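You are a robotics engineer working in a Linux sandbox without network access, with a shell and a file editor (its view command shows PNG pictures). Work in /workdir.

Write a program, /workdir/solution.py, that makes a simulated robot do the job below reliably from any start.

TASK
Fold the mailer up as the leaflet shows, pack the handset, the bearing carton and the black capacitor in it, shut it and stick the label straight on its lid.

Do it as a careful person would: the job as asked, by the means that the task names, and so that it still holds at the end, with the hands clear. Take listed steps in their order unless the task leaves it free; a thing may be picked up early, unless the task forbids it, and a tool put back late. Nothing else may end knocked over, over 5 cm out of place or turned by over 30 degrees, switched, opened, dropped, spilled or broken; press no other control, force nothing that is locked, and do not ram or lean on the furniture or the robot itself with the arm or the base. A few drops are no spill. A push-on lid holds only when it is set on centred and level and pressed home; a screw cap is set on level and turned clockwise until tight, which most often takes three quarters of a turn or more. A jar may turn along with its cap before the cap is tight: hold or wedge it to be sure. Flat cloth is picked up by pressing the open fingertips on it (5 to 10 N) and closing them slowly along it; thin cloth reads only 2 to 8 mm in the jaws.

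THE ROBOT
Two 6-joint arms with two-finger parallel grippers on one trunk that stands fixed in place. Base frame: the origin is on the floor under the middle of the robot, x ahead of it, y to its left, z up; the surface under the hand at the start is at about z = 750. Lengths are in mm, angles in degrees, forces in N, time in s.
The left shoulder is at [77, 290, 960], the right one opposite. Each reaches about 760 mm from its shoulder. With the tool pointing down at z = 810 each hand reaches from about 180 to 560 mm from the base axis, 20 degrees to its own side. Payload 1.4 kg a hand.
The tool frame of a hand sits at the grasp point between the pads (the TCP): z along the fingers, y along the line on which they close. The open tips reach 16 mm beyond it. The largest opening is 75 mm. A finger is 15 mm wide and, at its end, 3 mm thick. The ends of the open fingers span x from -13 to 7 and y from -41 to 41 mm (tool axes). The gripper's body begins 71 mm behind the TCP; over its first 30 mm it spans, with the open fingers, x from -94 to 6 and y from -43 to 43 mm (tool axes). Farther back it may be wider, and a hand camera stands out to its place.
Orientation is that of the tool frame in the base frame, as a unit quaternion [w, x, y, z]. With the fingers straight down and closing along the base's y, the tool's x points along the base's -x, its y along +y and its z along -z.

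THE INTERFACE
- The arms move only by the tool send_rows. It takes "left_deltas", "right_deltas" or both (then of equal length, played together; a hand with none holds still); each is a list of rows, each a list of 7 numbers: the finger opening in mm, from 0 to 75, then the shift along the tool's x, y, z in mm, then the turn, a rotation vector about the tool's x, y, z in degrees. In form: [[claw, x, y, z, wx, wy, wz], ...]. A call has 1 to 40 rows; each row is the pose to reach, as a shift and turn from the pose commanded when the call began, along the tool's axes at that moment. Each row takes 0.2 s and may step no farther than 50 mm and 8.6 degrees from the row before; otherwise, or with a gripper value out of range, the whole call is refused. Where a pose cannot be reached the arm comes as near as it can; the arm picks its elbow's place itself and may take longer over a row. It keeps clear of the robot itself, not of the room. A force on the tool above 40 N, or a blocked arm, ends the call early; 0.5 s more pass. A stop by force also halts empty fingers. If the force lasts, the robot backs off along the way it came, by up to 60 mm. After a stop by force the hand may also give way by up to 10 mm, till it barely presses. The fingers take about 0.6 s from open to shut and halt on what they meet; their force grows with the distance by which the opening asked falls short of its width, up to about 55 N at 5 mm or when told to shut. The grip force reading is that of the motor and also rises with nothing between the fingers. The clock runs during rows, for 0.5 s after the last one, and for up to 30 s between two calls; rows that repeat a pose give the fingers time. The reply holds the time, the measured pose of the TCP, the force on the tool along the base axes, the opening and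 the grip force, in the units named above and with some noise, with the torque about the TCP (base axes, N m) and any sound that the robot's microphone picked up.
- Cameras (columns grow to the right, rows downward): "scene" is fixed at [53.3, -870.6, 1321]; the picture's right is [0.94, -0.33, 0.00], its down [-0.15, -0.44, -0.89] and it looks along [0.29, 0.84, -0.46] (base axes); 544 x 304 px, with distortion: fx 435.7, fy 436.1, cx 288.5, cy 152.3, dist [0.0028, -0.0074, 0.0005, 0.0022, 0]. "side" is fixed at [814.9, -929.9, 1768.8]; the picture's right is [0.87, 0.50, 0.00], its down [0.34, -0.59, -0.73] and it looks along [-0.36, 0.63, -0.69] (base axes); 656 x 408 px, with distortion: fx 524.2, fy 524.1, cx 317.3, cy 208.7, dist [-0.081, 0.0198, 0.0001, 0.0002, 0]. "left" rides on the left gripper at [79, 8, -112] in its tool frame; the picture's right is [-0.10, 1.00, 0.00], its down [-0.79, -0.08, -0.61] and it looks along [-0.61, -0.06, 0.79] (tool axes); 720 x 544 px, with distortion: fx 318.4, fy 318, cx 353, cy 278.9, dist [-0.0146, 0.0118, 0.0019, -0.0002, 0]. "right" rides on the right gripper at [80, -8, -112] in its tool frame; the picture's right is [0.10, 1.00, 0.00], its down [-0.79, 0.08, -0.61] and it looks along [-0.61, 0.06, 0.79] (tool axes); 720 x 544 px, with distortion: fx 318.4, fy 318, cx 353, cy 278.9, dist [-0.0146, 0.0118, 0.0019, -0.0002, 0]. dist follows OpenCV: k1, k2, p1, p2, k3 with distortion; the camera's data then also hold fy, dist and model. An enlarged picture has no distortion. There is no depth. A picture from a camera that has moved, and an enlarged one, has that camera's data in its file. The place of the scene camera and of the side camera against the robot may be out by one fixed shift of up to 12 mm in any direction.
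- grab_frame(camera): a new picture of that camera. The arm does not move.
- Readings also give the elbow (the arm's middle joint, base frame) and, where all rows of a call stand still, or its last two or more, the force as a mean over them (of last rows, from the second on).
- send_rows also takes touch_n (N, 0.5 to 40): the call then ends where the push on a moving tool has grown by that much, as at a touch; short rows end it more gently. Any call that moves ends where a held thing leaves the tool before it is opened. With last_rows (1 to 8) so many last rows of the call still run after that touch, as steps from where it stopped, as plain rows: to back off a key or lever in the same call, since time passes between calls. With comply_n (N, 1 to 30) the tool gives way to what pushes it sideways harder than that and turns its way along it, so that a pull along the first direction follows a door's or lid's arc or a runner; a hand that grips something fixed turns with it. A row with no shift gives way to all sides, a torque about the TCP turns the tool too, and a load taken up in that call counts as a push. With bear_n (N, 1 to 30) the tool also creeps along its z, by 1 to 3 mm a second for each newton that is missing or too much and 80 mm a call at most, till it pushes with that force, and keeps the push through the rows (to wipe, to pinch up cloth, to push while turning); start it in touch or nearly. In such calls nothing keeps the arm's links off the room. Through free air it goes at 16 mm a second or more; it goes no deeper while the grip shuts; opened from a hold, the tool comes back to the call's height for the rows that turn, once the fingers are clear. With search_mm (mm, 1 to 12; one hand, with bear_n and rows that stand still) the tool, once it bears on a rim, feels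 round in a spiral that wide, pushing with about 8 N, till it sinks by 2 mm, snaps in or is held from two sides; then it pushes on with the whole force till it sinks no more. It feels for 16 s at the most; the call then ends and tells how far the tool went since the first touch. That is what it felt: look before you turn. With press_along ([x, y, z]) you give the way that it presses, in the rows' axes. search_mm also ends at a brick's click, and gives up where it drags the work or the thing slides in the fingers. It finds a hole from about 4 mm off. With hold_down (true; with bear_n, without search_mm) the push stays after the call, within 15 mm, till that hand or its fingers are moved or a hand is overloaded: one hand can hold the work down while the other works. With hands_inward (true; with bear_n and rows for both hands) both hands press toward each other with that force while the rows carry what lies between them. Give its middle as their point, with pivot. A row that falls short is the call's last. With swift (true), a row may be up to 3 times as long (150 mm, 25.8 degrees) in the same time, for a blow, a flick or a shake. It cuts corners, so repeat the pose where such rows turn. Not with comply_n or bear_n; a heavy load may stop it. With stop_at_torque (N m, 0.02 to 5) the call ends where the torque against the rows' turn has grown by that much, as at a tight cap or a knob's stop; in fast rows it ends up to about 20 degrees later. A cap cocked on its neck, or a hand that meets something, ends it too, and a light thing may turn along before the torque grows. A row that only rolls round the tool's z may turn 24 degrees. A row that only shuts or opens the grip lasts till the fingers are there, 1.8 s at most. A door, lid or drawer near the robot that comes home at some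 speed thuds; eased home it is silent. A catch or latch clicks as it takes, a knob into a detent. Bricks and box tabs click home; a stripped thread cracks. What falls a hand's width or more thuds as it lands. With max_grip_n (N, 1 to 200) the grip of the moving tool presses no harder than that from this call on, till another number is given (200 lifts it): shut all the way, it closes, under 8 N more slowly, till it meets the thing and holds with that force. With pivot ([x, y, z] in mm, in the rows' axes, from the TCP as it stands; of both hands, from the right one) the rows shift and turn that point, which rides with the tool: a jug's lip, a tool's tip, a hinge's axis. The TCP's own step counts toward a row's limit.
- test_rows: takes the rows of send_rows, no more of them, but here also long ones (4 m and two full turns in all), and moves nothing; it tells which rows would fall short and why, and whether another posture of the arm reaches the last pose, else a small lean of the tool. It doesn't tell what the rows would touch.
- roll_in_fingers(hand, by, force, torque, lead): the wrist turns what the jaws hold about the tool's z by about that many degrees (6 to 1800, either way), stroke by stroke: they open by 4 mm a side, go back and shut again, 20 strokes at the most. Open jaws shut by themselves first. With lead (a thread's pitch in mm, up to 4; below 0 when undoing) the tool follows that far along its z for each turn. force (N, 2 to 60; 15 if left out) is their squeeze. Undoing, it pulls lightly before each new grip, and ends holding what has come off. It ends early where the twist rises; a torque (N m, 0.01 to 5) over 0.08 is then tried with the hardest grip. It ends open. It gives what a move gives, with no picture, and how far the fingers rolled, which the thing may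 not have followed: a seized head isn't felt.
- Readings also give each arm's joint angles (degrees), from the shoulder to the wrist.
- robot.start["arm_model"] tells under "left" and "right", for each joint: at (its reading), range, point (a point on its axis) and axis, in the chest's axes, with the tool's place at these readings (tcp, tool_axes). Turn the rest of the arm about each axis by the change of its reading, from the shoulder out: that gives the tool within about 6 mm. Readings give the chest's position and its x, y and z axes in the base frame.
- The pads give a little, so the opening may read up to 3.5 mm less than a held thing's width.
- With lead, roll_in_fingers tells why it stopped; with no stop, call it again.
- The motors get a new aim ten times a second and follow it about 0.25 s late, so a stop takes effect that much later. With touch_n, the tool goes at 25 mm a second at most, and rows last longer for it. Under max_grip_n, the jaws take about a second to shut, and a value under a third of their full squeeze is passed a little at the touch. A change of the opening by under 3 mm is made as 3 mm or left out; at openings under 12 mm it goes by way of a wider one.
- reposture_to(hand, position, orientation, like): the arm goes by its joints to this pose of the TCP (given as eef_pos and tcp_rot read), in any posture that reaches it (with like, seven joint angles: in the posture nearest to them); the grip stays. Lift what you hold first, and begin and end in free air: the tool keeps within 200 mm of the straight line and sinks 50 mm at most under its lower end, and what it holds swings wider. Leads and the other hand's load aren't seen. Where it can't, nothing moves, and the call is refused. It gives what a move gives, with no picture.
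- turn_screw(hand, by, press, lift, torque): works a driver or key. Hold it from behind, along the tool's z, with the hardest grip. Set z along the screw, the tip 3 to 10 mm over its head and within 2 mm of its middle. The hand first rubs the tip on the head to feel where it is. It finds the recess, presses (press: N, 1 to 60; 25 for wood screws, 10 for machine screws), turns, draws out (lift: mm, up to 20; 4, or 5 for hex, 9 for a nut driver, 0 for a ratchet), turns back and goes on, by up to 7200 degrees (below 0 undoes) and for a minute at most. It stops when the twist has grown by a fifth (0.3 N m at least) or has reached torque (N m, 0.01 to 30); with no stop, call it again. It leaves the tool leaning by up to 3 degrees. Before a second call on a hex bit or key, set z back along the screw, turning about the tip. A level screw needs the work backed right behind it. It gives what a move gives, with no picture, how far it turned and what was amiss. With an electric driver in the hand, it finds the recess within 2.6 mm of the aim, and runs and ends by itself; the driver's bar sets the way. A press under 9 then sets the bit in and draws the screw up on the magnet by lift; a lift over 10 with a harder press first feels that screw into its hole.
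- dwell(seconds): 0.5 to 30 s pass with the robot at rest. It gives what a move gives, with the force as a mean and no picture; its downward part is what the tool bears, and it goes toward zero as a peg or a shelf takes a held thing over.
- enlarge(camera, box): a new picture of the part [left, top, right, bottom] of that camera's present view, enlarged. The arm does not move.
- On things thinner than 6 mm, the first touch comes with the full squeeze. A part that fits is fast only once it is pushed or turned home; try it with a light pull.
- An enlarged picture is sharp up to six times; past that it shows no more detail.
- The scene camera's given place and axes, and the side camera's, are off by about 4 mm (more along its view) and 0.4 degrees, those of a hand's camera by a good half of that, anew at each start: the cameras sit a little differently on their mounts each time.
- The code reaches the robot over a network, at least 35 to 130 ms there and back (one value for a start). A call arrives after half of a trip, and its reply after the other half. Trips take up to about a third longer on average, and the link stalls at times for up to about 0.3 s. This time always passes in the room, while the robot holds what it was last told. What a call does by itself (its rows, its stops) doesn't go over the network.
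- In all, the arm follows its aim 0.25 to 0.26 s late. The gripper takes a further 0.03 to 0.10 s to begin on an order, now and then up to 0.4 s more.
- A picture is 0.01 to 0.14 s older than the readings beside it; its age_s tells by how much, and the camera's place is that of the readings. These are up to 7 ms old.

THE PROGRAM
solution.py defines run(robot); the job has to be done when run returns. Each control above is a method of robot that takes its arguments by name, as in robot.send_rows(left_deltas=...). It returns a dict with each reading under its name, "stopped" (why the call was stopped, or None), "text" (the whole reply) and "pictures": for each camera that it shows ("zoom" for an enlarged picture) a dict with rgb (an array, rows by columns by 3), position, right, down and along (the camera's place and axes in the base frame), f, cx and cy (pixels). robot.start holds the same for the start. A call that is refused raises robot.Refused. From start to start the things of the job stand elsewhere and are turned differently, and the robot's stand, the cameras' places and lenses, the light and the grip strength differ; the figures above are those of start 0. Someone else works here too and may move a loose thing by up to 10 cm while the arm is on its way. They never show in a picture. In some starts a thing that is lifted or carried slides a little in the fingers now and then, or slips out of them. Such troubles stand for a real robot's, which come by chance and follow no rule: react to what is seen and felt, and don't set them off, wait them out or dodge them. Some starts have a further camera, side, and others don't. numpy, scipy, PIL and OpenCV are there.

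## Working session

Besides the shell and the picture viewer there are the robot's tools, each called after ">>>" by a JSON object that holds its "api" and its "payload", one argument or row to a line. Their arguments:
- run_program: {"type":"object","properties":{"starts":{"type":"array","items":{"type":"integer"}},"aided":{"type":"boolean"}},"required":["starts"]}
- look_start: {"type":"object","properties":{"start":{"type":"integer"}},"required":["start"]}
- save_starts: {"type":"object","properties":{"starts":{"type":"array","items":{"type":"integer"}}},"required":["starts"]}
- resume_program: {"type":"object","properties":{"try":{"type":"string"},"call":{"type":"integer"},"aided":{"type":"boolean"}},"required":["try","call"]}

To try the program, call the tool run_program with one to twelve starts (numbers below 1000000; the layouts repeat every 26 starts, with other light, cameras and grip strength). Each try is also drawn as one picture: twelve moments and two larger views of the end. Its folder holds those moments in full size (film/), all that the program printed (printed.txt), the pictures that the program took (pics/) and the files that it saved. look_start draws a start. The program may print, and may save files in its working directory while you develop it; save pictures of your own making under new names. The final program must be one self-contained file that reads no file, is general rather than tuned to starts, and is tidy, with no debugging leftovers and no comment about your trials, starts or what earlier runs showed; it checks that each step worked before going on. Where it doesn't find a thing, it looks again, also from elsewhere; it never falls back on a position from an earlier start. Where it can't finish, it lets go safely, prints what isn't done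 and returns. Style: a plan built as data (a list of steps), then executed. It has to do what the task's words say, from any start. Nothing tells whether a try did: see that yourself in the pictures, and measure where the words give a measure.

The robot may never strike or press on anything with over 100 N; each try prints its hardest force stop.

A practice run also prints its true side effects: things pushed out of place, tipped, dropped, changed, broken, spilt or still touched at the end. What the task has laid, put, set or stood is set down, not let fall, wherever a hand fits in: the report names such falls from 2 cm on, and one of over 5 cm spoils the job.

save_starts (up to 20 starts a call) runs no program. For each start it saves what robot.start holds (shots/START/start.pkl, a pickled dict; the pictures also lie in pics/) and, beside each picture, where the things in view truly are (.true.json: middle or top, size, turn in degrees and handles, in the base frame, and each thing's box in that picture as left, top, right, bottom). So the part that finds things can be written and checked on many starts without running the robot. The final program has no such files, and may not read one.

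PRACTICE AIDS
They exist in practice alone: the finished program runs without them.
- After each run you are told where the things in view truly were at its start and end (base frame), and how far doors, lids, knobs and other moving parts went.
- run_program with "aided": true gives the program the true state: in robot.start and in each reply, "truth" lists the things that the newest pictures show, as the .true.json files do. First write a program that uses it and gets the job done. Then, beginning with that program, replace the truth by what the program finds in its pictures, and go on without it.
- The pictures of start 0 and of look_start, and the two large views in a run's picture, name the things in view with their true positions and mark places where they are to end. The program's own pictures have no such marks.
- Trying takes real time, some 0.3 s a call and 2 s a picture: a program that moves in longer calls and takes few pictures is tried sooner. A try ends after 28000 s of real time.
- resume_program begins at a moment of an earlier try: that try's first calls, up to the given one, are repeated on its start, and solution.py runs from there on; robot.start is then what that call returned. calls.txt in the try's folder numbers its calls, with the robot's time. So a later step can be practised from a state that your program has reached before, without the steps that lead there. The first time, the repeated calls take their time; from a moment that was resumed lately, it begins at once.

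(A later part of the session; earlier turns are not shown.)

```bash
cd /workdir && cat sol/70_skills.py sol/80_fold.py sol/90_plan.py
```

```text
# ---------------------------------------------------------------------------- what a hand can do

FINGER_ENDS = corners((-7.6, 5), (-3, 3), (16,))
PINCH_FORCE = 25
PIN_FORCE = 16
SWEEP_LEANS = (15, 30, 45, 57)
CREASE_STIFFNESS = {'front': 5.6, 'back': 5.6, 'lid': 5.2, 'tuck': 4.0, 'wing': 3.0, 'ear': 0.7}    # N mm per degree


def leaning(cell, leans, step=30):
    """All ways to hold the tool at these leans, square to the mailer."""
    return [aim(cell.mailer.yaw() + heading, lean, spin) for lean in leans for heading in (range(0, 360, step) if lean else (0,))
            for spin in range(0, 360, step)]


def swivel_costs(rotations, most=35):
    rotations = np.array(rotations)
    apart = np.degrees(np.arccos(((np.einsum('aij,bij->ab', rotations, rotations) - 1) / 2).clip(-1, 1)))
    return np.where(apart <= most, 0.2 * apart, np.inf)


def standing(point, rotation, normal=UP):
    """The pose in which the shut fingertips just touch a surface at a point."""
    T = at(point, rotation)
    return pose(-normal * ((apply(T, FINGER_ENDS) - point) @ normal).min()) @ T


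def backed(T, distance):
    return T @ pose((0, 0, -distance))


def raised(T, height):
    return pose(height * UP) @ T


def swept_by(cell, hand, poses, opening=0):
    """Points on a hand in all of these poses."""
    arm = cell.arms[hand]
    return thinned(np.vstack([arm.cloud(arm.readings_for(T), opening) for T in poses]))


def watch(cell, hand):
    """Stand back to the hand's own side, its camera on the mailer."""
    target = cell.mailer.point('floor', 10, 30 * SIGN[hand], 30)
    cell.travel(hand, cell.vantage(hand, target, 310, heading=cell.mailer.yaw() - 60 * SIGN[hand], lean=42))


def come_down(cell, hand, T, force, height=25):
    """Set the shut fingertips down at a pose and press with a force."""
    cell.travel(hand, raised(T, height), 0)
    cell.glide(hand, [raised(T, 4)])
    cell.settle(hand, 2, 1)
    cell.glide(hand, [T, T], [ZERO, -force * UP], 40, wait=0.2)
    if cell.miss(hand)[2] > 6:
        raise Trouble(f'the {hand} hand finds nothing to press on')


def lift_off(cell, hand, height=25):
    T = cell.arms[hand].target()
    cell.glide(hand, [T, raised(T, height)], ZERO, 70)


def pin_pose(cell, hand, points, states=(), leans=(0, 15, 30, 42), toward=UP, without=(), beside=np.zeros((0, 3))):
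    """How to press on one of these points, clear of the states to come; the hand would lie toward a direction."""
    later = thinned(np.vstack([beside] + [cell.obstacles(hand, state, without) for state in (cell.mailer, *states)]))
    options = list(product(points, leaning(cell, leans, 15)))
    place = lambda option, k: raised(standing(*option), 25 * k)
    penalties = np.array([10 * (1 + R[:, 2] @ unit(toward)) for _, R in options])
    penalties += np.repeat(range(len(points)), len(options) // len(points))
    return cell.choose(hand, options, place, [later, cell.obstacles(hand, without=without)], penalties=penalties)[0]


def pinch_poses(cell, hand, panel, spot, states, headings, bends=None, flips=(1, -1), opening=0, without=()):
    """How to hold a panel by its faces at a spot in each state; the jaws may turn it to any of the bends.

    With an opening, two poses come first: before and around the panel as it is now.
    """
    options = list(product(headings, flips, bends or [cell.mailer.angles[panel]]))
    grips = [pose((*spot, 0), rz(heading) @ [[0, 0, 1], [flip, 0, 0], [0, flip, 0]]) for heading, flip, _ in options]
    first = 2 * (opening > 0)
    states = [states[0]] * first + list(states)
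    scenes = [cell.obstacles(hand, state, without + (panel,) * (k >= first)) for k, state in enumerate(states)]
    place = lambda i, k: backed(states[k].folded({panel: options[i][2]}).poses[panel] @ grips[i], 45 * (k < first - 1))
    change = [[0.2 * abs(a[2] - b[2]) if a[:2] == b[:2] and abs(a[2] - b[2]) < 21 else np.inf for a in options] for b in options]
    return cell.choose(hand, range(len(options)), place, scenes, [opening] * first + [5] * (len(states) - first),
                       np.array(change), np.array([abs(bend - cell.mailer.angles[panel]) / 20 for _, _, bend in options]))


def pinch(cell, hand, grip, opening=30):
    cell.travel(hand, backed(grip, 45), opening)
    cell.glide(hand, [grip])
    cell.settle(hand, 2, 1)
    cell.grip(hand, 0, PINCH_FORCE, 1.2)


def holding(cell, hand, panel):
    """Gives, for a state of the mailer, the pose of the hand that holds this panel."""
    grip = inv(cell.mailer.poses[panel]) @ cell.arms[hand].target()
    return lambda state: state.poses[panel] @ grip


def let_go(cell, hand, opening=30, distance=45):
    cell.grip(hand, opening)
    cell.glide(hand, [backed(cell.arms[hand].target(), distance)], ZERO, 90)


def push_through(cell, hand, poses, forces, corrections=2, speed=60):
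    """Follow poses against the expected forces, then mend the last force till the last pose is reached."""
    cell.glide(hand, poses, forces, speed)
    force, direction = np.linalg.norm(forces[-1]), unit(forces[-1])
    for _ in range(corrections):
        force = float(np.clip(force + cell.push_force(hand, direction), 0, 22))
        cell.glide(hand, poses[-1:], force * direction, speed)
    return force


def insist(cell, hand, T, force, speed, **options):
    """Go on to a pose though what is between the fingers gives way."""
    for _ in range(5):
        with suppress(Slip):
            return cell.glide(hand, [T], force, speed, **options)
    raise Trouble(f'the {hand} hand does not get on')


def sprung_back(angle):
    """Where a crease comes to rest after it was held at an angle."""
    return max(0.0, 0.7 * (angle - 24))


def overfold(angle):
    return angle / 0.7 + 24


@lru_cache(maxsize=None)
def finger_cloud():
    """Points along the edges of the shut fingers."""
    edges = [(x, s * thick, 16 - height) for height, width, thick in FINGER for x in (5, 5 - width) for s in (1, -1)]
    return np.vstack([spaced(a, b, 4) for a, b in zip(edges, edges[4:])])


def behind(mailer, panel, spot, rotation):
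    """The shut fingers, their tips under a spot, just touching a panel's outer face; and the tips' gap."""
    frame = mailer.poses[panel]
    T = at(mailer.point(panel, *spot), rotation)
    fingers = apply(inv(frame) @ T, finger_cloud())
    depth = fingers[inside(PANELS[panel][3], fingers), 2].max()
    return pose(-(depth + CARD / 2) * frame[:3, 2]) @ T, depth


def sweep_poses(cell, hand, panel, spot, states, leans=SWEEP_LEANS, standoff=8, without=(), forces=None, ending=None):
    """How to come in behind a panel and push it through the states: two poses of approach, then one for each."""
    rotations = leaning(cell, leans)
    states = [states[0], states[0], *states]
    scenes = [cell.obstacles(hand, state, without + (panel,) * (k > 1)) for k, state in enumerate(states)]
    touches = [[behind(state, panel, spot, R) for R in rotations] for state in states[2:]]
    touches = touches[:1] * 2 + touches
    depths = np.array([[depth for _, depth in row] for row in touches])

    def place(i, k):
        T = touches[k][i][0]
        return T if k > 1 else backed(pose(-standoff * states[k].poses[panel][:3, 2]) @ T, 40 * (k == 0))

    penalties = np.where(depths < 32, depths / 2, np.inf)
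    if ending is not None:
        penalties[-1] += swivel_costs([ending, *rotations])[0, 1:]
    poses = cell.choose(hand, range(len(rotations)), place, scenes, change=swivel_costs(rotations), penalties=penalties,
                        forces=None if forces is None else [ZERO, ZERO, *forces])
    return [backed(poses[1], 40), *poses[1:]]


def stages(mailer, crease, end, step=20):
    """The states on the way to a crease's angle."""
    return [mailer.folded({crease: angle}) for angle in spaced(mailer.angles[crease], end, step)]


def crease_moment(crease, angle, rest):
    """The moment in N mm that holds a crease at an angle, if it would rest at another."""
    return CREASE_STIFFNESS[crease.split()[-1]] * (angle - max(rest, sprung_back(angle)))


def push_forces(states, panel, spot):
    """The forces with which a fingertip pushes a panel; it lifts as little as its friction allows."""
    _, point, axis, _ = PANELS[panel]
    lever = np.linalg.norm(np.cross((*spot, 0) - point, axis))
    forces = []
    for state in states:
        normal = state.poses[panel][:3, 2]
        way = unit(normal * (1, 1, 0.4 if normal[2] > 0 else 1))
        forces.append(way / (way @ normal) * crease_moment(panel, state.angles[panel], states[0].angles[panel]) / lever)
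    return np.array(forces)


def sweep(cell, hand, panel, spot, end, rest, hold=4):
    """Push a panel over to an angle, hold it there and let it spring back to about its rest."""
    states = stages(cell.mailer, panel, end)
    forces = push_forces(states, panel, spot)
    poses = sweep_poses(cell, hand, panel, spot, states, forces=forces)
    cell.travel(hand, poses[0], 0)
    cell.glide(hand, poses[1:3])
    f = push_through(cell, hand, poses[3:], forces[1:])
    cell.mailer = states[-1]
    snap(cell, 'force %.1f of %.1f' % (f, np.linalg.norm(forces[-1])), ('scene', 'side', OTHER[hand])); tipinfo(cell, 'left'); tipinfo(cell, 'right')
    cell.wait(hold)
    back = [T for T, state in zip(poses[1:], [cell.mailer.folded({panel: states[0].angles[panel] - 12}), *states])
            if state.angles[panel] > rest - 38][::-1]
    cell.glide(hand, back[1:] + [backed(back[-1], 40)], ZERO, 90)
    cell.mailer = cell.mailer.folded({panel: rest})
# ---------------------------------------------------------------------------- lifting the blank off the board

OVERHANG = 35
SEESAW_TILT = 17
FIRST_BEND = 64
PIN_LEAVES = 125
WING_SPOT = (186, 120)


def overhang(cell, floor):
    """How far the front wall's right corner stands out over the board's edge."""
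    return cell.edge - apply(floor, (-118, -83, 0))[0]


def ready_to_tip(cell, floor):
    return abs(overhang(cell, floor) - OVERHANG) < 8 and -24 < yaw_of(floor) < 3


@lru_cache(maxsize=None)
def blank_rim():
    """Points on the flat blank's outline that a fingertip can stand beside, and the outward directions."""
    points, outward = (np.vstack(part) for part in zip(*map(panel_edges, PANELS)))
    covered = lambda spots: np.any([inside(panel[3], spots) for panel in PANELS.values()], axis=0)
    along = np.cross(UP, outward)
    rim = ~covered(points + 4 * outward)
    free = rim.copy()
    for sideways in (-14, 0, 14):
        free &= covered(points - 3 * outward + sideways * along)
        for out in (5, 18, 30):
            free &= ~covered(points + out * outward + sideways * along)
    return points[rim], points[free], outward[free]


def slide_room(cell, floor, pivot, angle):
    """How near the blank comes to anything else while it turns about a pivot."""
    things = [apply(T, block_cloud((-l / 2, l / 2), (-w / 2, w / 2), (0, 0), 15))
              for name, T in cell.items.items() for l, w, _ in [ITEMS[name][0]]]
    things = np.vstack(things + [apply(cell.label, block_cloud(*FEEDER[:2], (0, 0), 15))])[:, :2]
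    rooms = []
    for part in np.linspace(0, angle, int(abs(angle) / 6) + 2)[1:]:
        moved = about(pivot, rz(part)) @ floor
        rim = apply(moved, blank_rim()[0][::2])[:, :2]
        rooms += [np.linalg.norm(rim[:, None] - things, axis=2).min(), cell.edge + BOARD_DEPTH + 25 - rim[:, 0].max(),
                  rim[:, 0].min() - cell.edge + 90]
    return min(rooms)


def turns_that_ready(cell, floor):
    """Turns about a point of the blank that leave it ready to be tipped: (cost, pivot, angle)."""
    spots = [(0, 198), (0, 160), (0, 110), (0, 50), (0, -50), (0, -110), (0, -160), (0, -198), (-90, 105), (-90, 0),
             (87, 105), (87, 0), (87, -105), (185, 105), (185, 0), (185, -105)]
    turns = []
    for pivot in apply(floor, np.c_[spots, np.full(len(spots), CARD / 2)]):
        angles = np.arange(-20, 0, 0.25) - yaw_of(floor)
        misses = np.array([abs(overhang(cell, about(pivot, rz(a)) @ floor) - OVERHANG) for a in angles])
        if misses.min() < 2 and pivot[0] > cell.edge + 25:
            angle = angles[misses.argmin()]
            room = slide_room(cell, floor, pivot, angle)
            end = about(pivot, rz(angle)) @ floor
            cost = max(0, 25 - room) ** 2 / 10 + 0.5 * abs(yaw_of(end) + 10) + 0.05 * abs(end[1, 3]) + 0.1 * abs(angle)
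            turns.append((cost, pivot, angle))
    return sorted(turns, key=lambda turn_: turn_[0])


def turns_toward_ready(cell):
    """The turns to try next, best first; where one will not do, the first of two."""
    floor = cell.mailer.floor
    turns = turns_that_ready(cell, floor)
    if turns and turns[0][0] < 25:
        return turns
    for spot, yaw in product(product((-30, 30, 87, 150), (-60, 0, 60)), (-35, -20, 0, 12)):
        pivot, angle = apply(floor, (*spot, CARD / 2)), yaw - yaw_of(floor)
        second = turns_that_ready(cell, about(pivot, rz(angle)) @ floor) if abs(angle) > 4 else []
        if second:
            cost = max(0, 25 - slide_room(cell, floor, pivot, angle)) ** 2 / 10 + 0.1 * abs(angle)
            turns.append((8 + cost + second[0][0], pivot, angle))
    return sorted(turns, key=lambda turn_: turn_[0])


def plan_turn(cell, pivot, angle):
    """Which hand pushes the blank's edge to turn it, its poses, and the ways that it pushes."""
    _, points, outward = blank_rim()
    points, outward = apply(cell.mailer.floor, points), outward @ cell.mailer.floor[:3, :3].T
    ways = np.sign(angle) * np.cross(UP, points - pivot)
    levers = np.linalg.norm(ways, axis=1)
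    square = -(ways * outward).sum(1) / levers
    motions = [about(pivot, rz(a)) for a in np.linspace(0, angle, int(abs(angle) / 12) + 2)]
    for i in np.argsort(-square ** 4 * np.minimum(levers, 300))[:40:3]:
        spots = [apply(motion, (*points[i, :2], BOARD_Z)) for motion in motions]
        pushes = [-motion[:3, :3] @ outward[i] for motion in motions]
        if square[i] < 0.8 or min(spot[0] for spot in spots) < cell.edge + 20:
            continue
        hand = 'left' if np.mean(spots, axis=0)[1] > pivot[1] else 'right'

        def place(rotation, k):
            j = max(0, k - 2)
            T = standing(spots[j], rotation)
            T = pose(-pushes[j] * (((apply(T, FINGER_ENDS) - spots[j]) @ pushes[j]).max() + 9 * (k < 2))) @ T
            return raised(T, 25 * (k == 0)) if abs(rotation[:, 2] @ pushes[j]) < 0.4 else None

        rotations = leaning(cell, (0, 15, 30))
        scenes = [cell.obstacles(hand, without=('other hand',))] * (len(spots) + 2)
        try:
            poses = cell.choose(hand, rotations, place, scenes, change=swivel_costs(rotations),
                                penalties=np.array([10 * (1 + R[2, 2]) for R in rotations]))
        except Trouble:
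            continue
        return hand, poses[1:], pushes, pin_pose(cell, OTHER[hand], [pivot], without=('other hand',))
    raise Trouble('no edge of the blank can be pushed')


def look_at_flat_blank(cell, hand, doubt=(15, 15, 0.3, 0.2, 0.2, 5)):
< truncated lines 320-338 >
...oses[0], 4)
        force = 3.0
        cell.glide(hand, poses[1:], force * np.array(pushes) - 4 * UP, 50)
        for _ in range(2):
            force = float(np.clip(force + 0.8 * cell.push_force(hand, pushes[-1]), 1, 10))
            cell.glide(hand, poses[-1:], force * pushes[-1] - 4 * UP, 50)
        lift_off(cell, hand)
        lift_off(cell, OTHER[hand])
        cell.mailer = cell.mailer.moved(about(pivot, rz(angle)))
        park(cell, OTHER[hand])
        look_at_flat_blank(cell, hand)
    raise Trouble('the blank cannot be slid to the edge of the board')


def tipped(cell, tilt):
    return cell.mailer.moved(about((cell.edge, 0, BOARD_Z), ry(-tilt)))


def tip_blank(cell):
    """Press the overhanging corner down, so that the lid rises off the board."""
    spot = (-108, -72, CARD / 2)
    flat, high = cell.mailer, tipped(cell, SEESAW_TILT)
    T = pin_pose(cell, 'right', [flat.point('front', *spot)], [high], leans=(0, 12, 24, 34), without=('other hand',))
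    cell.travel('left', cell.vantage('left', high.point('lid', 130, 60), 280, heading=-70, lean=40, mailer=tipped(cell, 30)))
    come_down(cell, 'right', T, 1)
    lowered = pose(high.point('front', *spot) - flat.point('front', *spot)) @ T
    push_through(cell, 'right', [lowered], [-4 * UP], speed=20)
    cell.mailer = high
    cell.look(['left'], floor_doubt=(8, 8, 10, 2, 7, 3))


def laid_flat(cell):
    """The tipped blank with its floor back on the board."""
    normal = cell.mailer.floor[:3, 2]
    back = about((cell.edge, cell.mailer.floor[1, 3], BOARD_Z), turn(np.degrees(np.cross(normal, UP))))
    floor = back @ cell.mailer.floor
    return Mailer(lying(*floor[:2, 3], yaw_of(floor)), cell.mailer.angles)


def hinged(flat, angle):
    """The blank swung up about its front crease."""
    return Mailer(flat.floor @ about(PANELS['front'][1], ry(-angle)), flat.angles | {'front': angle})


def take_wing(cell):
    """Take the raised blank by its left wing."""
    flat = laid_flat(cell)
    states = [cell.mailer, hinged(flat, 30), hinged(flat, FIRST_BEND)]
    grip = pinch_poses(cell, 'left', 'left wing', WING_SPOT, states, range(-100, -39, 5), [27], [-1], 75, ('other hand',))[1]
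    pinch(cell, 'left', grip, 75)
    cell.mailer = cell.mailer.folded({'left wing': 27})
    lift_off(cell, 'right')


def bend_front_wall(cell):
    """Hold the front wall down and swing the rest up, so that the wall will stand off the board."""
    flat, follow = laid_flat(cell), holding(cell, 'left', 'left wing')
    states = [hinged(flat, angle) for angle in spaced(16, FIRST_BEND, 12)]
    poses = [follow(state) for state in states]
    cell.glide('left', poses[:1])
    cell.mailer = states[0]
    spots = [flat.point('front', -68, y, CARD / 2) for y in (45, 25)]
    come_down(cell, 'right', pin_pose(cell, 'right', spots, states, beside=swept_by(cell, 'left', poses)), PIN_FORCE + 2)
    cell.glide('left', poses[1:], [2.5 * state.floor[:3, 2] for state in states[1:]], wait=3)
    cell.glide('left', poses[:0:-1], ZERO, 90)
    lift_off(cell, 'right')
    cell.mailer = states[1]


def carry(cell, hand, panel, wish, suits=lambda place: True, lift=35):
    """Carry the mailer by a held panel to the free place that is nearest to a wish (x, y, yaw) and suits."""
    arm, start, follow = cell.arms[hand], cell.mailer, holding(cell, hand, panel)
    here = (*start.floor[:2, 3], start.yaw())
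    moved = lambda place: start.moved(lying(*place) @ inv(lying(*here)))
    things = cKDTree(cell.obstacles(hand, without=('other hand', *PANELS)))
    cloud = apply(inv(lying(*here)), thinned(np.vstack([start.cloud(), Mailer(lying(*here), start.angles).cloud()]), 10))
    room = lambda floor: things.query(apply(floor, cloud), distance_upper_bound=30)[0].min()
    places = [here] + [place for place in product(wish[0] + np.arange(-45, 46, 15), here[1] + np.arange(-120, 121, 15),
                                                  wish[2] + np.arange(-12, 13, 6)) if place[0] > cell.edge + 75]
    costs = [abs(np.subtract(place, wish)) @ (1, 0.4, 1) + 3 * max(0, 30 - room(lying(*place))) + 20 * (place != here)
             for place in places]
    for _, place in sorted(zip(costs, places))[:60]:
        floors = [raised(blend(lying(*here), lying(*place), t), lift) for t in np.linspace(0, 1, 6)] + [lying(*place)]
        poses = [follow(start.moved(floor @ inv(lying(*here)))) for floor in floors] if place != here else []
        if all(joint_margin(arm.readings_for(T)) > 4 and room(floor) > 12 for T, floor in zip(poses, floors)) and suits(place):
            if poses:
                cell.glide(hand, poses, ZERO, 80)
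            cell.mailer = moved(place)
            return
    raise Trouble('there is no good place for the mailer')


def back_swing(cell, mailer, start, end, opening=0):
    """The states in which the back wall is folded over, and the poses of the hand that holds the wing."""
    states = stages(mailer.folded({'back': start}), 'back', PIN_LEAVES, 16)
    states += stages(states[-1], 'back', end, 10)[1:]
    return states, pinch_poses(cell, 'left', 'left wing', WING_SPOT, states, range(-135, -104, 10), range(-30, 41, 10),
                               [-1], opening, ('other hand',))


def carry_blank(cell):
    """Carry the blank to where both hands have room to work on it."""
    def suits(place):
        try:
            return back_swing(cell, Mailer(lying(*place), cell.mailer.angles), FIRST_BEND, overfold(92))
        except Trouble:
            return False

    watch(cell, 'right')
    carry(cell, 'left', 'left wing', (425, 0, 0), suits)
    watch(cell, 'right')
    cell.look(['right'], {'front': 5, 'back': 3, 'lid': 3}, (8, 8, 8, 3, 3, 3))


def floor_points(cell, *spots):
    return [cell.mailer.point('floor', x, y, CARD / 2) for x, y in spots]


def pin_under_lid(cell):
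    states = stages(cell.mailer.folded({'back': 70}), 'back', PIN_LEAVES, 10)
    points = floor_points(cell, (5, -50), (0, -68), (-10, -60), (-20, -60))
    return pin_pose(cell, 'right', points, states, (35, 43, 51), (-0.5, -1, 1))


def bend_back_wall(cell):
    """Press the floor down and swing the wing up as far as this grip allows."""
    high, follow = cell.mailer, holding(cell, 'left', 'left wing')
    front = high.point('floor', -56, 0)
    flat = Mailer(lying(*front[:2], high.yaw()) @ pose((56, 0, 0)), high.angles)
    lowering = [Mailer(blend(high.floor, flat.floor, t), flat.angles | {'back': 32 * t}) for t in (0.33, 0.67, 1)]
    cell.mailer = lowering[-1]
    T = pin_under_lid(cell)
    cell.mailer = high
    presses = [pose(apply(state.floor @ inv(flat.floor), apply(T, TIP)) - apply(T, TIP)) @ T for state in (high, *lowering)]
    cell.travel('right', raised(presses[0], 25), 0)
    cell.glide('right', presses[:1])
    cell.drive({'right': cell.path_through('right', presses[1:], -8 * UP),
                'left': cell.path_through('left', [follow(state) for state in lowering])}, 40)
    cell.glide('right', [T], -PIN_FORCE * UP)
    states = stages(lowering[-1], 'back', FIRST_BEND, 12)[1:]
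    cell.glide('left', [follow(state) for state in states], [3.4 * state.poses['lid'][:3, 2] for state in states])
    cell.mailer = states[-1]
    snap(cell, 'swung', ('side',)); tipinfo(cell, 'left'); tipinfo(cell, 'right')


def raise_back_wall(cell):
    """Shift the grip and fold the lid far over the floor; the finger that holds the floor leaves on the way."""
    states, poses = back_swing(cell, cell.mailer, FIRST_BEND, overfold(90))
    cell.grip('left', 14)
    cell.glide('left', poses[:1], 3 * states[0].poses['lid'][:3, 2])
    cell.grip('left', 0, PINCH_FORCE + 10, 1.2)
    snap(cell, 'regrasped', ('side',)); tipinfo(cell, 'left'); tipinfo(cell, 'right')
    pinned = sum(state.angles['back'] <= PIN_LEAVES for state in states)
    forces = [3.8 * state.poses['lid'][:3, 2] - 2 * UP for state in states]
    cell.glide('left', poses[1:pinned], forces[1:pinned])
    cell.mailer = states[pinned - 1]
    snap(cell, 'pin leaves', ('side',)); tipinfo(cell, 'left'); tipinfo(cell, 'right')
    T = cell.arms['right'].target()
    cell.glide('right', [T, backed(raised(T, 8), 110)], ZERO, 90)
    cell.mailer = states[-1]
    watch(cell, 'right')
    snap(cell, 'unpinned')
    cell.glide('left', poses[pinned:], -5 * UP, wait=1)
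    snap(cell, 'over', ('scene', 'side', 'right')); tipinfo(cell, 'left')
    cell.wait(4)
    rest = sum(state.angles['back'] < 86 for state in states)
    cell.glide('left', poses[rest:][::-1], ZERO)
    cell.mailer = states[rest].folded({'left wing': 0})
    let_go(cell, 'left')
    watch(cell, 'left')
    cell.look(HANDS, {'back': 10, 'lid': 6, 'left wing': 12})


def raise_front_wall(cell):
    states = stages(cell.mailer, 'front', overfold(87))
    T = pin_pose(cell, 'left', floor_points(cell, (26, 35)), states, (14, 20, 26, 34), (0, 1, 1))
    come_down(cell, 'left', T, PIN_FORCE + 2)
    sweep(cell, 'right', 'front', (-98, -50), overfold(87), 87)
    lift_off(cell, 'left')
    watch(cell, 'right')
    watch(cell, 'left')
    cell.look(HANDS, {'front': 10, 'back': 3, 'left front ear': 10, 'right front ear': 10})


def hold_box(cell, hand):
    """Pinch the front wall on the hand's own side and press the box onto the board."""
    s = SIGN[hand]
    states = [cell.mailer, tilted(cell.mailer, OTHER[hand], CURL[0][0])]
    grip = pinch_poses(cell, hand, 'front', (-102, 32 * s), states, -s * np.arange(25, 51, 5), [89], opening=30)[1]
    pinch(cell, hand, grip)
    cell.glide(hand, [grip], -PIN_FORCE * UP)
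    cell.mailer = cell.mailer.folded({'front': 89})
    cell.look([hand], {'front': 3})


def fold_ear(cell, side, wall):
    ear = f'{side} {wall} ear'
    spot = (69 if wall == 'back' else -73, 120 * SIDES[side])
    sweep(cell, side, ear, spot, overfold(88), 88)
    watch(cell, side)
    cell.look(HANDS, {ear: 12, 'back': 3, 'front': 2})


def square_back_wall(cell, side):
    """A folded wall gives easily backward; pull it upright again by its ear."""
    s, ear = SIDES[side], f'{side} back ear'
    upright = cell.mailer.folded({'back': 91, ear: 90})
    poses = pinch_poses(cell, side, ear, (97, 113 * s), [cell.mailer, upright], 180 + s * np.arange(20, 51, 5), [90], opening=25)
    pinch(cell, side, poses[1], 25)
    cell.glide(side, poses[3:], -3 * UP - cell.mailer.floor[:3, 0], 30, wait=1)
    cell.mailer = upright
    snap(cell, 'squared'); tipinfo(cell, side)
    let_go(cell, side, 25)
    watch(cell, side)
    cell.look(HANDS, {'back': 8, ear: 8})


CURL = ((11, 0, 0), (7, 9, 7), (3, 18, 13), (0, 28, 20), (0, 45, 28), (0, 62, 34), (0, 78, 38), (0, 90, 42))
ROLL = ((42, 52, 14), (70, 54, 14), (92, 54, 14), (112, 48, 12), (135, 38, 7), (157, 22, 0))


def tilted(mailer, side, angle):
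    """The box with one side raised."""
    s = SIDES[side]
    return Mailer(mailer.floor @ about((0, -87 * s, 0), rx(s * angle)), mailer.angles)


def curled(mailer, side, outer, inner):
    return mailer.folded({f'{side} outer': outer, f'{side} top': inner / 2, f'{side} inner': inner / 2})


def roll_poses(cell, side):
    """How the jaws straddle a raised wall while one finger rolls its inner wall over; the last pose squeezes it."""
    s, box = SIDES[side], cell.mailer
    states = [curled(box, side, 90, inner) for inner, _, _ in ROLL] + [curled(box, side, 90, 180)]
    handled = tuple(f'{side} {part}' for part in ('outer', 'top', 'inner', 'front ear', 'back ear'))

    def place(lean, k):
        R = box.floor[:3, :3] @ rx(-s * ROLL[k][2] if k < len(ROLL) else 0) @ aim(0, lean, 0)
        if k == len(ROLL):
            return standing(box.point('floor', 0, 83.5 * s, 15), R)
        touch = standing(states[k].point(f'{side} inner', 0, 191 * s, -CARD / 2), R, -states[k].poses[f'{side} inner'][:3, 2])
        return touch @ pose((0, s * ROLL[k][1] / 2, 0))

    return states, cell.choose(side, range(8, 37, 4), place, [cell.obstacles(side, state, handled) for state in states],
                               [opening for _, opening, _ in ROLL] + [10], forces=ZERO)


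def roll_side(cell, side):
    """Tilt the box to get a finger under the flap, curl the flap in over the ears and squeeze it home."""
    holder, s, box, panel = OTHER[side], SIDES[side], cell.mailer, f'{side} inner'
    follow, inward = holding(cell, holder, 'front'), -s * box.floor[:3, 1]
    resistance = lambda states: np.array([state.poses[panel][:3, 2] * (1 + state.angles[panel] / 14) for state in states])
    rolled, rolls = roll_poses(cell, side)
    states = [tilted(curled(box, side, outer, inner), side, tilt) for tilt, outer, inner in CURL]
    lowered, forces = sum(tilt > 0 for tilt, _, _ in CURL), resistance(states)
    cell.glide(holder, [follow(box), follow(states[0])], ZERO)
    cell.settle(holder)
    cell.mailer = states[0].folded({f'{holder} outer': max(CURL[0][0] / 2, box.angles[f'{holder} outer'])})
    cell.look(HANDS, {'front': 3}, (3, 3, 4, 4, 4, 2))
    poses = sweep_poses(cell, side, panel, (0, 191 * s), states, forces=forces, ending=rolls[0][:3, :3])
    cell.travel(side, poses[0], 0)
    cell.glide(side, poses[1:3])
    cell.drive({side: cell.path_through(side, poses[3:lowered + 3], forces[1:lowered + 1]),
                holder: cell.path_through(holder, [follow(state) for state in states[1:lowered + 1]])}, 40)
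    cell.glide(holder, [follow(box)], -PIN_FORCE * UP)
    cell.glide(side, poses[lowered + 3:], forces[lowered + 1:])
    cell.mailer = states[-1]
    snap(cell, 'upright', ('scene', 'side', holder)); tipinfo(cell, side)
    forces = resistance(rolled) + 2.5 * inward
    cell.arms[side].opening = 13
    for k, (inner, opening, _) in enumerate(ROLL):
        insist(cell, side, rolls[k], forces[k] if inner < 120 else -3 * UP, 40, opening=opening)
        cell.mailer = rolled[k]
        snap(cell, 'roll %d' % k, ('side', holder)); tipinfo(cell, side)
    cell.arms[side].opening = 0
    insist(cell, side, rolls[-1], -3 * UP, 20, wait=1.4, max_grip_n=PINCH_FORCE)
    cell.mailer = rolled[-1]
    snap(cell, 'squeezed', ('scene', 'side', holder)); tipinfo(cell, side)
    let_go(cell, side, 30, 75)
    watch(cell, side)
    snap(cell, 'free', ('scene', 'side', holder, side))
# ---------------------------------------------------------------------------- the plan

PLAN = [
    ('find the blank', find_mailer),
    ('calibrate the arms', calibrate_arms),
    ('find the items and the label', survey),
    ('slide the blank to the edge', slide_to_edge),
    ('tip the blank', tip_blank),
    ('take the wing', take_wing),
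    ('bend the front wall', bend_front_wall),
    ('carry the blank', carry_blank),
    ('bend the back wall', bend_back_wall),
    ('raise the back wall', raise_back_wall),
    ('raise the front wall', raise_front_wall),
    ('hold the box', hold_box, 'right'),
    ('fold the left back ear in', fold_ear, 'left', 'back'),
    ('fold the left front ear in', fold_ear, 'left', 'front'),
    ('square the back wall', square_back_wall, 'left'),
    ('roll the left wall in', roll_side, 'left'),
]
```

```bash
cd /workdir && sed -n 105,135p sol/80_fold.py; echo ------; cat sol/40_vision.py
```

```text
                                penalties=np.array([10 * (1 + R[2, 2]) for R in rotations]))
        except Trouble:
            continue
        return hand, poses[1:], pushes, pin_pose(cell, OTHER[hand], [pivot], without=('other hand',))
    raise Trouble('no edge of the blank can be pushed')


def look_at_flat_blank(cell, hand, doubt=(15, 15, 0.3, 0.2, 0.2, 5)):
    cell.travel(hand, cell.vantage(hand, cell.mailer.point('floor', 0, 40 * SIGN[hand]), 300))
    cell.look([hand], floor_doubt=doubt)


def slide_to_edge(cell):
    """Turn the blank about a fingertip until its right front corner stands out over the board's edge."""
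    for _ in range(6):
        if ready_to_tip(cell, cell.mailer.floor):
            return
        for _, pivot, angle in turns_toward_ready(cell)[:12]:
            try:
                hand, poses, pushes, pin = plan_turn(cell, pivot, angle)
                break
            except Trouble:
                continue
        else:
            break
        come_down(cell, OTHER[hand], pin, 7)
        come_down(cell, hand, poses[0], 4)
        force = 3.0
        cell.glide(hand, poses[1:], force * np.array(pushes) - 4 * UP, 50)
        for _ in range(2):
            force = float(np.clip(force + 0.8 * cell.push_force(hand, pushes[-1]), 1, 10))
------
# ---------------------------------------------------------------------------- pictures

BOARD_TINT = np.array([-0.29, 0.07])    # log(red / green), log(green / blue)
MAP_X, MAP_Y = (60, 900), (-620, 620)


def camera_pose(picture):
    axes = np.array([picture['right'], picture['down'], picture['along']]).T
    return pose(picture['position'], Rotation.from_matrix(axes).as_matrix())


class View:
    """A picture, its camera, and which pixels show card, board, white, blue and black."""

    def __init__(self, picture, camera=None, doubt=(1.0, 0.2)):
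        self.camera = camera_pose(picture) if camera is None else camera
        self.doubt = doubt
        self.focal = np.array([picture['f'], picture.get('fy', picture['f'])])
        self.centre = np.array([picture['cx'], picture['cy']])
        self.lens = picture.get('dist', np.zeros(5))
        self.rgb = cv2.GaussianBlur(picture['rgb'].astype(np.float32), (0, 0), 0.7)
        self.size = np.array(self.rgb.shape[1::-1])
        self.clear = np.ones(self.rgb.shape[:2], np.uint8)
        logs = np.log(self.rgb + 4)
        tint = logs[..., :2] - logs[..., 1:]
        bright = self.rgb[..., 1]
        green = (tint[..., 0] < -0.18) & (abs(tint[..., 1] - BOARD_TINT[1]) < 0.17) & (bright > 50)
        level = 108.0
        if green.mean() > 0.02:
            tint -= np.median(tint[green], axis=0) - BOARD_TINT
            level = np.median(bright[green])
        a, b = tint[..., 0], tint[..., 1]
        self.card = (a + b > 0.22) & (a > 0) & (bright > 0.4 * level)
        self.board = (a < -0.15) & (abs(b - BOARD_TINT[1]) < 0.2) & (bright > 0.35 * level)
        self.white = (abs(a) < 0.13) & (abs(a + b) < 0.2) & (bright > 1.35 * level)
        self.blue = b < -0.2
        self.thing = ~self.board & ~self.card
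        self.dark = (bright < 0.8 * level) & self.thing & ~self.blue

    def project(self, points):
        """Pixels of points in the base frame; far off the picture for what is out of sight."""
        local = apply(inv(self.camera), points)
        x, y = (local[..., :2] / np.maximum(local[..., 2:], 5)).clip(-2, 2).T
        k1, k2, p1, p2 = self.lens[:4]
        r2 = x * x + y * y
        radial = 1 + k1 * r2 + k2 * r2 * r2
        bent = np.array([x * radial + 2 * p1 * x * y + p2 * (r2 + 2 * x * x),
                         y * radial + p1 * (r2 + 2 * y * y) + 2 * p2 * x * y]).T
        return bent * self.focal + self.centre

    def sample(self, image, pixels):
        return map_coordinates(image, [pixels[..., 1], pixels[..., 0]], order=1, output=np.float32)

    def sees(self, points):
        return self.sample(self.clear, self.project(points)) > 0.99

    def hide(self, solids):
        """Leave out what these convex solids cover."""
        for solid in solids:
            if apply(inv(self.camera), solid)[:, 2].min() > 12:
                hull = cv2.convexHull(self.project(solid).round().astype(np.int32))
                cv2.fillConvexPoly(self.clear, hull, 0)
                cv2.polylines(self.clear, [hull], True, 0, 5)

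    def plan(self, image, z, step):
        """An image laid onto a level plane; rows run along x and columns along y."""
        xs, ys = np.arange(*MAP_X, step), np.arange(*MAP_Y, step)
        grid = np.stack([*np.meshgrid(xs, ys, indexing='ij'), np.full((len(xs), len(ys)), z)], -1)
        pixels = self.project(grid.reshape(-1, 3)).reshape(len(xs), len(ys), 2).astype(np.float32)
        return cv2.remap(image.astype(np.float32) * self.clear, pixels, None, cv2.INTER_LINEAR)


def find_blank(views, yaws, step=5):
    """The rough place of the flat blank, from matching its shape to what looks like card."""
    evidence = sum(v.plan(v.card * 1.0 - v.board, BOARD_Z, step) for v in views).clip(-1, 1)
    half = 330 // step
    best = (-np.inf, None)
    for yaw in yaws:
        shape = np.zeros((2 * half + 1, 2 * half + 1), np.uint8)
        for outline in OUTLINES.values():
            cells = (outline @ rz(yaw).T)[:, 1::-1] / step + half
            cv2.fillPoly(shape, [cells.round().astype(np.int32)], 1)
        template = 2.0 * shape - cv2.dilate(shape, np.ones((9, 9)))
        scores = cv2.filter2D(evidence, -1, template.astype(np.float32), borderType=cv2.BORDER_CONSTANT) / shape.sum()
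        i, j = np.unravel_index(scores.argmax(), scores.shape)
        if scores[i, j] > best[0]:
            best = (scores[i, j], lying(MAP_X[0] + i * step, MAP_Y[0] + j * step, yaw))
    return best[1] if best[0] > 0.2 else None


def expected_edges(view, mailer):
    """The mailer's edges that a view should show: points, pixels, outward normals, panel, card behind."""
    eye = view.camera[:3, 3]
    points, beyond, panels = [], [], []
    for k, (name, T) in enumerate(mailer.poses.items()):
        local, outward = panel_edges(name)
        facing = unit(apply(inv(T), eye) - local.mean(0))[2]
        if abs(facing) > 0.1:
            local = local + UP * np.sign(facing) * CARD / 2
            points.append(apply(T, local))
            beyond.append(apply(T, local + 3.5 * outward))
            panels.append(np.full(len(local), k))
    points, beyond, panels = np.vstack(points), np.vstack(beyond), np.concatenate(panels)
    keep = view.sees(points)
    points, beyond, panels = points[keep], beyond[keep], panels[keep]
    index = np.arange(len(points))
    faces = np.array([T[:3, 2] for T in mailer.poses.values()])
    shares = mailer.hits(eye, points)
    shares[panels, index] = np.inf
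    behind = mailer.hits(eye, beyond)
    backed = np.isfinite(behind.min(0))
    alike = abs((faces[behind.argmin(0)] * faces[panels]).sum(1)) > 0.9
    keep = (shares.min(0) > 0.992) & ~(backed & alike)
    pixels = view.project(points)
    along = view.project(points + np.cross(beyond - points, faces[panels]) / 3.5) - pixels
    normals = along[:, ::-1] * (1, -1) / (np.linalg.norm(along, axis=1)[:, None] + 1e-9)
    normals *= np.sign(((view.project(beyond) - pixels) * normals).sum(1))[:, None]
    return [part[keep] for part in (points, pixels, normals, panels, backed)]


def edge_strengths(view, pixels, normals, backed, offsets):
    """How much each spot along each normal looks like the edge of a panel."""
    spots = pixels[:, None] + offsets[None, :, None] * normals[:, None]
    ahead = normals[:, None] * 0.75
    jump = [view.sample(view.rgb[..., c], spots + ahead) - view.sample(view.rgb[..., c], spots - ahead) for c in range(3)]
    inner = view.sample(view.card, spots - 4 * ahead) > 0.5
    outer = view.sample(view.card, spots + 4 * ahead) > 0.5
    clear = view.sample(view.clear, spots + 4 * ahead) > 0.99
    return np.linalg.norm(jump, axis=0) * (inner & clear & (outer == backed[:, None]))


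def fit_mailer(views, mailer, floor_doubt, angle_doubt, radii=(12, 8, 5, 3, 3)):
    """Fit the mailer and the cameras to the edges in the views.

    floor_doubt is (shift x, y, z, turn x, y, z); angle_doubt names the creases that may have moved.
    Returns the mailer, what doubt is left for each of those creases, and the share of edges found.
    """
    names = list(angle_doubt)
    doubt = np.r_[floor_doubt, [angle_doubt[n] for n in names], np.repeat([v.doubt for v in views], 3, axis=1).ravel()]
    moves = np.array([[n in lineage(panel) for n in names] for panel in PANELS], float)
    total = np.zeros(len(doubt))
    for radius in radii:
        rows, misses, weights = [], [], []
        for k, view in enumerate(views):
            points, pixels, normals, panels, backed = expected_edges(view, mailer)
            offsets = np.arange(-radius, radius + 0.1, 0.5)
            strength = edge_strengths(view, pixels, normals, backed, offsets)
            peak = (np.minimum(strength, 40 + 0.2 * strength) * (1 - 0.4 * (offsets / radius) ** 2)).argmax(1)
            peak = peak.clip(1, len(offsets) - 2)
            before, top, after = (strength[np.arange(len(peak)), peak + d] for d in (-1, 0, 1))
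            misses.append(offsets[peak] + (0.25 * (before - after) / np.minimum(before - 2 * top + after, -1e-3)).clip(-0.5, 0.5))
            weights.append((top > 9) * np.where(backed, 0.5, 1.0))
            pull = np.array([((view.project(points + d) - pixels) * normals).sum(1) for d in np.eye(3)]).T
            twist = lambda centre: np.radians(np.cross(points - centre, pull))
            row = np.zeros((len(points), len(doubt)))
            row[:, :6] = np.c_[pull, twist(mailer.floor[:3, 3])]
            for i, name in enumerate(names):
                centre, axis = mailer.hinge(name)
                row[:, 6 + i] = twist(centre) @ axis * moves[panels, i]
            first = 6 + len(names) + 6 * k
            row[:, first:first + 6] = -np.c_[pull, twist(view.camera[:3, 3])]
            rows.append(row)
        rows, misses, weights = np.vstack(rows), np.concatenate(misses), np.concatenate(weights)
        step = np.zeros(len(doubt))
        for scale in np.geomspace(radius, radius / 5, 6):
            weighted = rows.T * weights / (1 + ((rows @ step - misses) / scale) ** 2) / max(1, radius / 4) ** 2
            certainty = weighted @ rows + np.diag(doubt ** -2.0)
            step = np.linalg.solve(certainty, weighted @ misses - total / doubt ** 2)
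        total += step
        mailer = mailer.moved(pose(step[:3]) @ about(mailer.floor[:3, 3], turn(step[3:6])))
        mailer = mailer.folded({n: mailer.angles[n] + d for n, d in zip(names, step[6:])})
        for view, d in zip(views, step[6 + len(names):].reshape(-1, 6)):
            view.camera = pose(d[:3]) @ about(view.camera[:3, 3], turn(d[3:])) @ view.camera
    found = (weights > 0) & (abs(rows @ step - misses) < 1.5)
    left = np.sqrt(np.diag(np.linalg.inv(certainty)))[6:]
    return mailer, dict(zip(names, left)), found.sum() / max(len(found), 100)


def silhouette_score(view, mailer, step=4):
    """Pixels of card less pixels of other things that the mailer would cover."""
    cover = np.zeros(view.clear[::step, ::step].shape, np.uint8)
    pixels = view.project(np.vstack([apply(T, OUTLINES[name]) for name, T in mailer.poses.items()]))
    ends = np.cumsum([len(outline) for outline in OUTLINES.values()])
    for polygon in np.split((pixels * 8 / step).astype(np.int32), ends[:-1]):
        cv2.fillPoly(cover, [polygon], 1, shift=3)
    card, clear = view.card[::step, ::step], view.clear[::step, ::step]
    size = (np.linalg.norm(view.camera[:3, 3] - mailer.floor[:3, 3]) / view.focal[0]) ** 2
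    return size * np.sum((2.0 * card - 1)[(cover & clear) > 0])


def track_mailer(views, mailer, floor_doubt, angle_doubt):
    """Fit the mailer roughly by its silhouette and then finely by its edges."""
    names = list(angle_doubt)
    doubt = np.r_[floor_doubt, [angle_doubt[n] for n in names]]
    loose = np.flatnonzero(doubt > 1)

    def changed(values):
        step = np.zeros(len(doubt))
        step[loose] = values
        moved = mailer.moved(pose(step[:3]) @ about(mailer.floor[:3, 3], turn(step[3:6])))
        return moved.folded({n: mailer.angles[n] + d for n, d in zip(names, step[6:])})

    def score(values):
        guess = changed(values)
        return sum(silhouette_score(view, guess) for view in views) - 2 * np.sum((values / doubt[loose]) ** 2)

    rough = changed(climb(score, np.zeros(len(loose)), doubt[loose], 3)[0])
    return fit_mailer(views, rough, floor_doubt, angle_doubt)


def fingertip_shift(views, arm):
    """How far the camera sits from its nominal mount, by where it shows the open fingertips."""
    view = views[0]
    brightest = np.max([v.rgb[..., 1] for v in views], axis=0)
    tips = np.array([(5, -arm.width / 2 - 1.9, 16), (5, arm.width / 2 + 1.9, 16)])
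    expect = lambda shift: view.project(apply(view.camera @ inv(pose(shift) @ arm.mount), tips))
    seen = []
    for u, v in expect(np.zeros(3)).round().astype(int):
        window = brightest[v - 25:v + 25, u - 25:u + 25]
        ground = np.median(window[:8])
        dark = ((ground - window) / (ground - 40)).clip(0, 1)
        dark[dark < 0.25] = 0
        widths = dark.sum(1)
        row = np.argmax(widths > 2.5)
        if ground < 130 or row == 0:
            return None
        below = dark[row + 1:row + 4].sum(0)
        seen.append((u - 25 + below @ np.arange(50) / below.sum(),
                     v - 25 + row - (widths[row] - 2.5) / (widths[row] - widths[row - 1])))
    fit = least_squares(lambda shift: (expect(shift) - seen).ravel(), np.zeros(3))
    return fit.x if abs(fit.fun).max() < 1.2 and abs(fit.x).max() < 9 else None


ARM_DOUBT = np.array([1, 1, 1, 3, 3, 3, 10, 10, 10, 0.7, 0.7, 2.5, 2.5, 2.5, 0.25, 0.25, 0.25])


def calibrate(arms, sightings, shifts, blank):
    """Fit the arms' errors and the blank's place to where the hand cameras saw themselves."""
    sightings = [(arms[hand], q, sag(hand, q), seen) for hand, q, seen in sightings]

    def misfit(x):
        floor = lying(*x[:3])
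        out = [x[3:] / np.tile(ARM_DOUBT, 2)]
        for arm, errors in zip(arms.values(), x[3:].reshape(2, -1)):
            arm.errors = errors
            if shifts.get(arm.hand) is not None:
                out.append((errors[11:14] - shifts[arm.hand]) / 0.4)
        for arm, q, bend, seen in sightings:
            e = arm.errors
            camera = arm.foot() @ forward(arm.hand, q + e[:6] + bend) @ pose(e[11:14]) @ arm.mount
            off = inv(camera @ pose(rotation=turn(e[14:]))) @ floor @ seen
            out += [off[:3, 3] / 0.8, np.degrees((off - off.T)[[2, 0, 1], [1, 2, 0]]) / 2 / 0.15]
        return np.concatenate(out)

    start = np.r_[blank[:2, 3], yaw_of(blank), arms['left'].errors, arms['right'].errors]
    x = least_squares(misfit, start, loss='soft_l1', f_scale=2, max_nfev=25).x
    return lying(*x[:3]), np.median(abs(misfit(x)[34:]))


ITEMS = {'handset': ((88, 36, 17), 'white'), 'bearing carton': ((44, 44, 17), 'blue'),
         'black capacitor': ((55, 30, 18), 'dark')}
LABEL, LABEL_Z = 100.0, BOARD_Z + 75
FEEDER = ((-27, 93), (-59, 59), (-75, -0.5))    # as seen from the label's middle
BOARD_DEPTH = 440


def solid_of(size, T):
    """The corners of a block that stands on this pose."""
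    return apply(T, corners((-size[0] / 2, size[0] / 2), (-size[1] / 2, size[1] / 2), (0, size[2])))


def match_block(views, colour, size, T):
    """How well the outline of a block parts its colour from the rest, from 0 to 1."""
    scores = []
    for view in views:
        hull = cv2.convexHull(view.project(solid_of(size, T)).astype(np.float32))[:, 0]
        sides = np.roll(hull, -1, 0) - hull
        lengths = np.linalg.norm(sides, axis=1) + 1e-6
        outward = sides[:, ::-1] * (1, -1) / lengths[:, None]
        spots = hull[:, None, None] + np.linspace(0.1, 0.9, 9)[:, None, None] * sides[:, None, None]
        across = np.array([0.7, 1.5, 3, 5])[:, None] * outward[:, None, None]
        image = getattr(view, colour)
        clear = view.sample(view.clear, spots + across) * view.sample(view.clear, spots - across)
        contrast = (view.sample(image, spots - across) - view.sample(image, spots + across)) * clear
        scores.append([(contrast.mean((1, 2)) @ lengths) / lengths.sum(), (clear.mean((1, 2)) @ lengths) / lengths.sum()])
    contrast, seen = np.sum(scores, axis=0)
    return contrast / max(seen, 0.8)


def find_block(views, colour, size, z, allowed, step=2):
    """The pose of a block of one colour that stands at height z, and how well it matches."""
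    outline = 'thing' if size[2] else colour
    seen = np.maximum(sum(v.plan(v.clear, z + 0.7 * size[2], step) for v in views), 1)
    shape, tone = (sum(v.plan(getattr(v, kind), z + 0.7 * size[2], step) for v in views) / seen for kind in (outline, colour))
    mask = cv2.morphologyEx((shape > 0.6).astype(np.uint8), cv2.MORPH_OPEN, np.ones((2, 2)))
    best = (None, 0.0)
    for image in (mask, cv2.morphologyEx((tone > 0.4).astype(np.uint8), cv2.MORPH_CLOSE, np.ones((5, 5)))):
        for contour in cv2.findContours(image, cv2.RETR_EXTERNAL, cv2.CHAIN_APPROX_SIMPLE)[0]:
            (column, row), _, _ = cv2.minAreaRect(contour)
            x, y = MAP_X[0] + row * step, MAP_Y[0] + column * step
            if not (0.4 < cv2.contourArea(contour) * step ** 2 / (size[0] * size[1]) < 2.5 and allowed(x, y)):
                continue
            if tone[cv2.drawContours(np.zeros_like(image), [contour], 0, 1, -1) > 0].mean() > 0.3:
                place = lambda p: pose((p[0], p[1], z), rz(p[2]))
                score = lambda p: match_block(views, outline, size, place(p))
                found, value = climb(score, max(((x, y, yaw) for yaw in range(-90, 90, 10)), key=score), (4, 4, 6), 5)
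                if value > best[1]:
                    best = (place(found), value)
    return best


def find_board_edge(views, y):
    """The x of the board's near edge around y."""
    found = []
    for view in views:
        board, clear = view.plan(view.board, BOARD_Z, 1.5), view.plan(view.clear & ~view.card, BOARD_Z, 1.5)
        columns = slice(int((y - 300 - MAP_Y[0]) / 1.5), int((y + 300 - MAP_Y[0]) / 1.5))
        board, clear = board[:, columns], clear[:, columns]
        rise = cv2.filter2D(board, -1, np.r_[-np.ones(6), 0, np.ones(6)][:, None]) / 6
        rise *= cv2.erode(clear, np.ones((13, 1))) > 0.99
        rise *= np.cumsum(board, axis=0) < 8
        found += [row for row, value in zip(rise.argmax(0), rise.max(0)) if value > 0.8]
    return MAP_X[0] + 1.5 * (np.median(found) + 0.5) if len(found) > 40 else None
```

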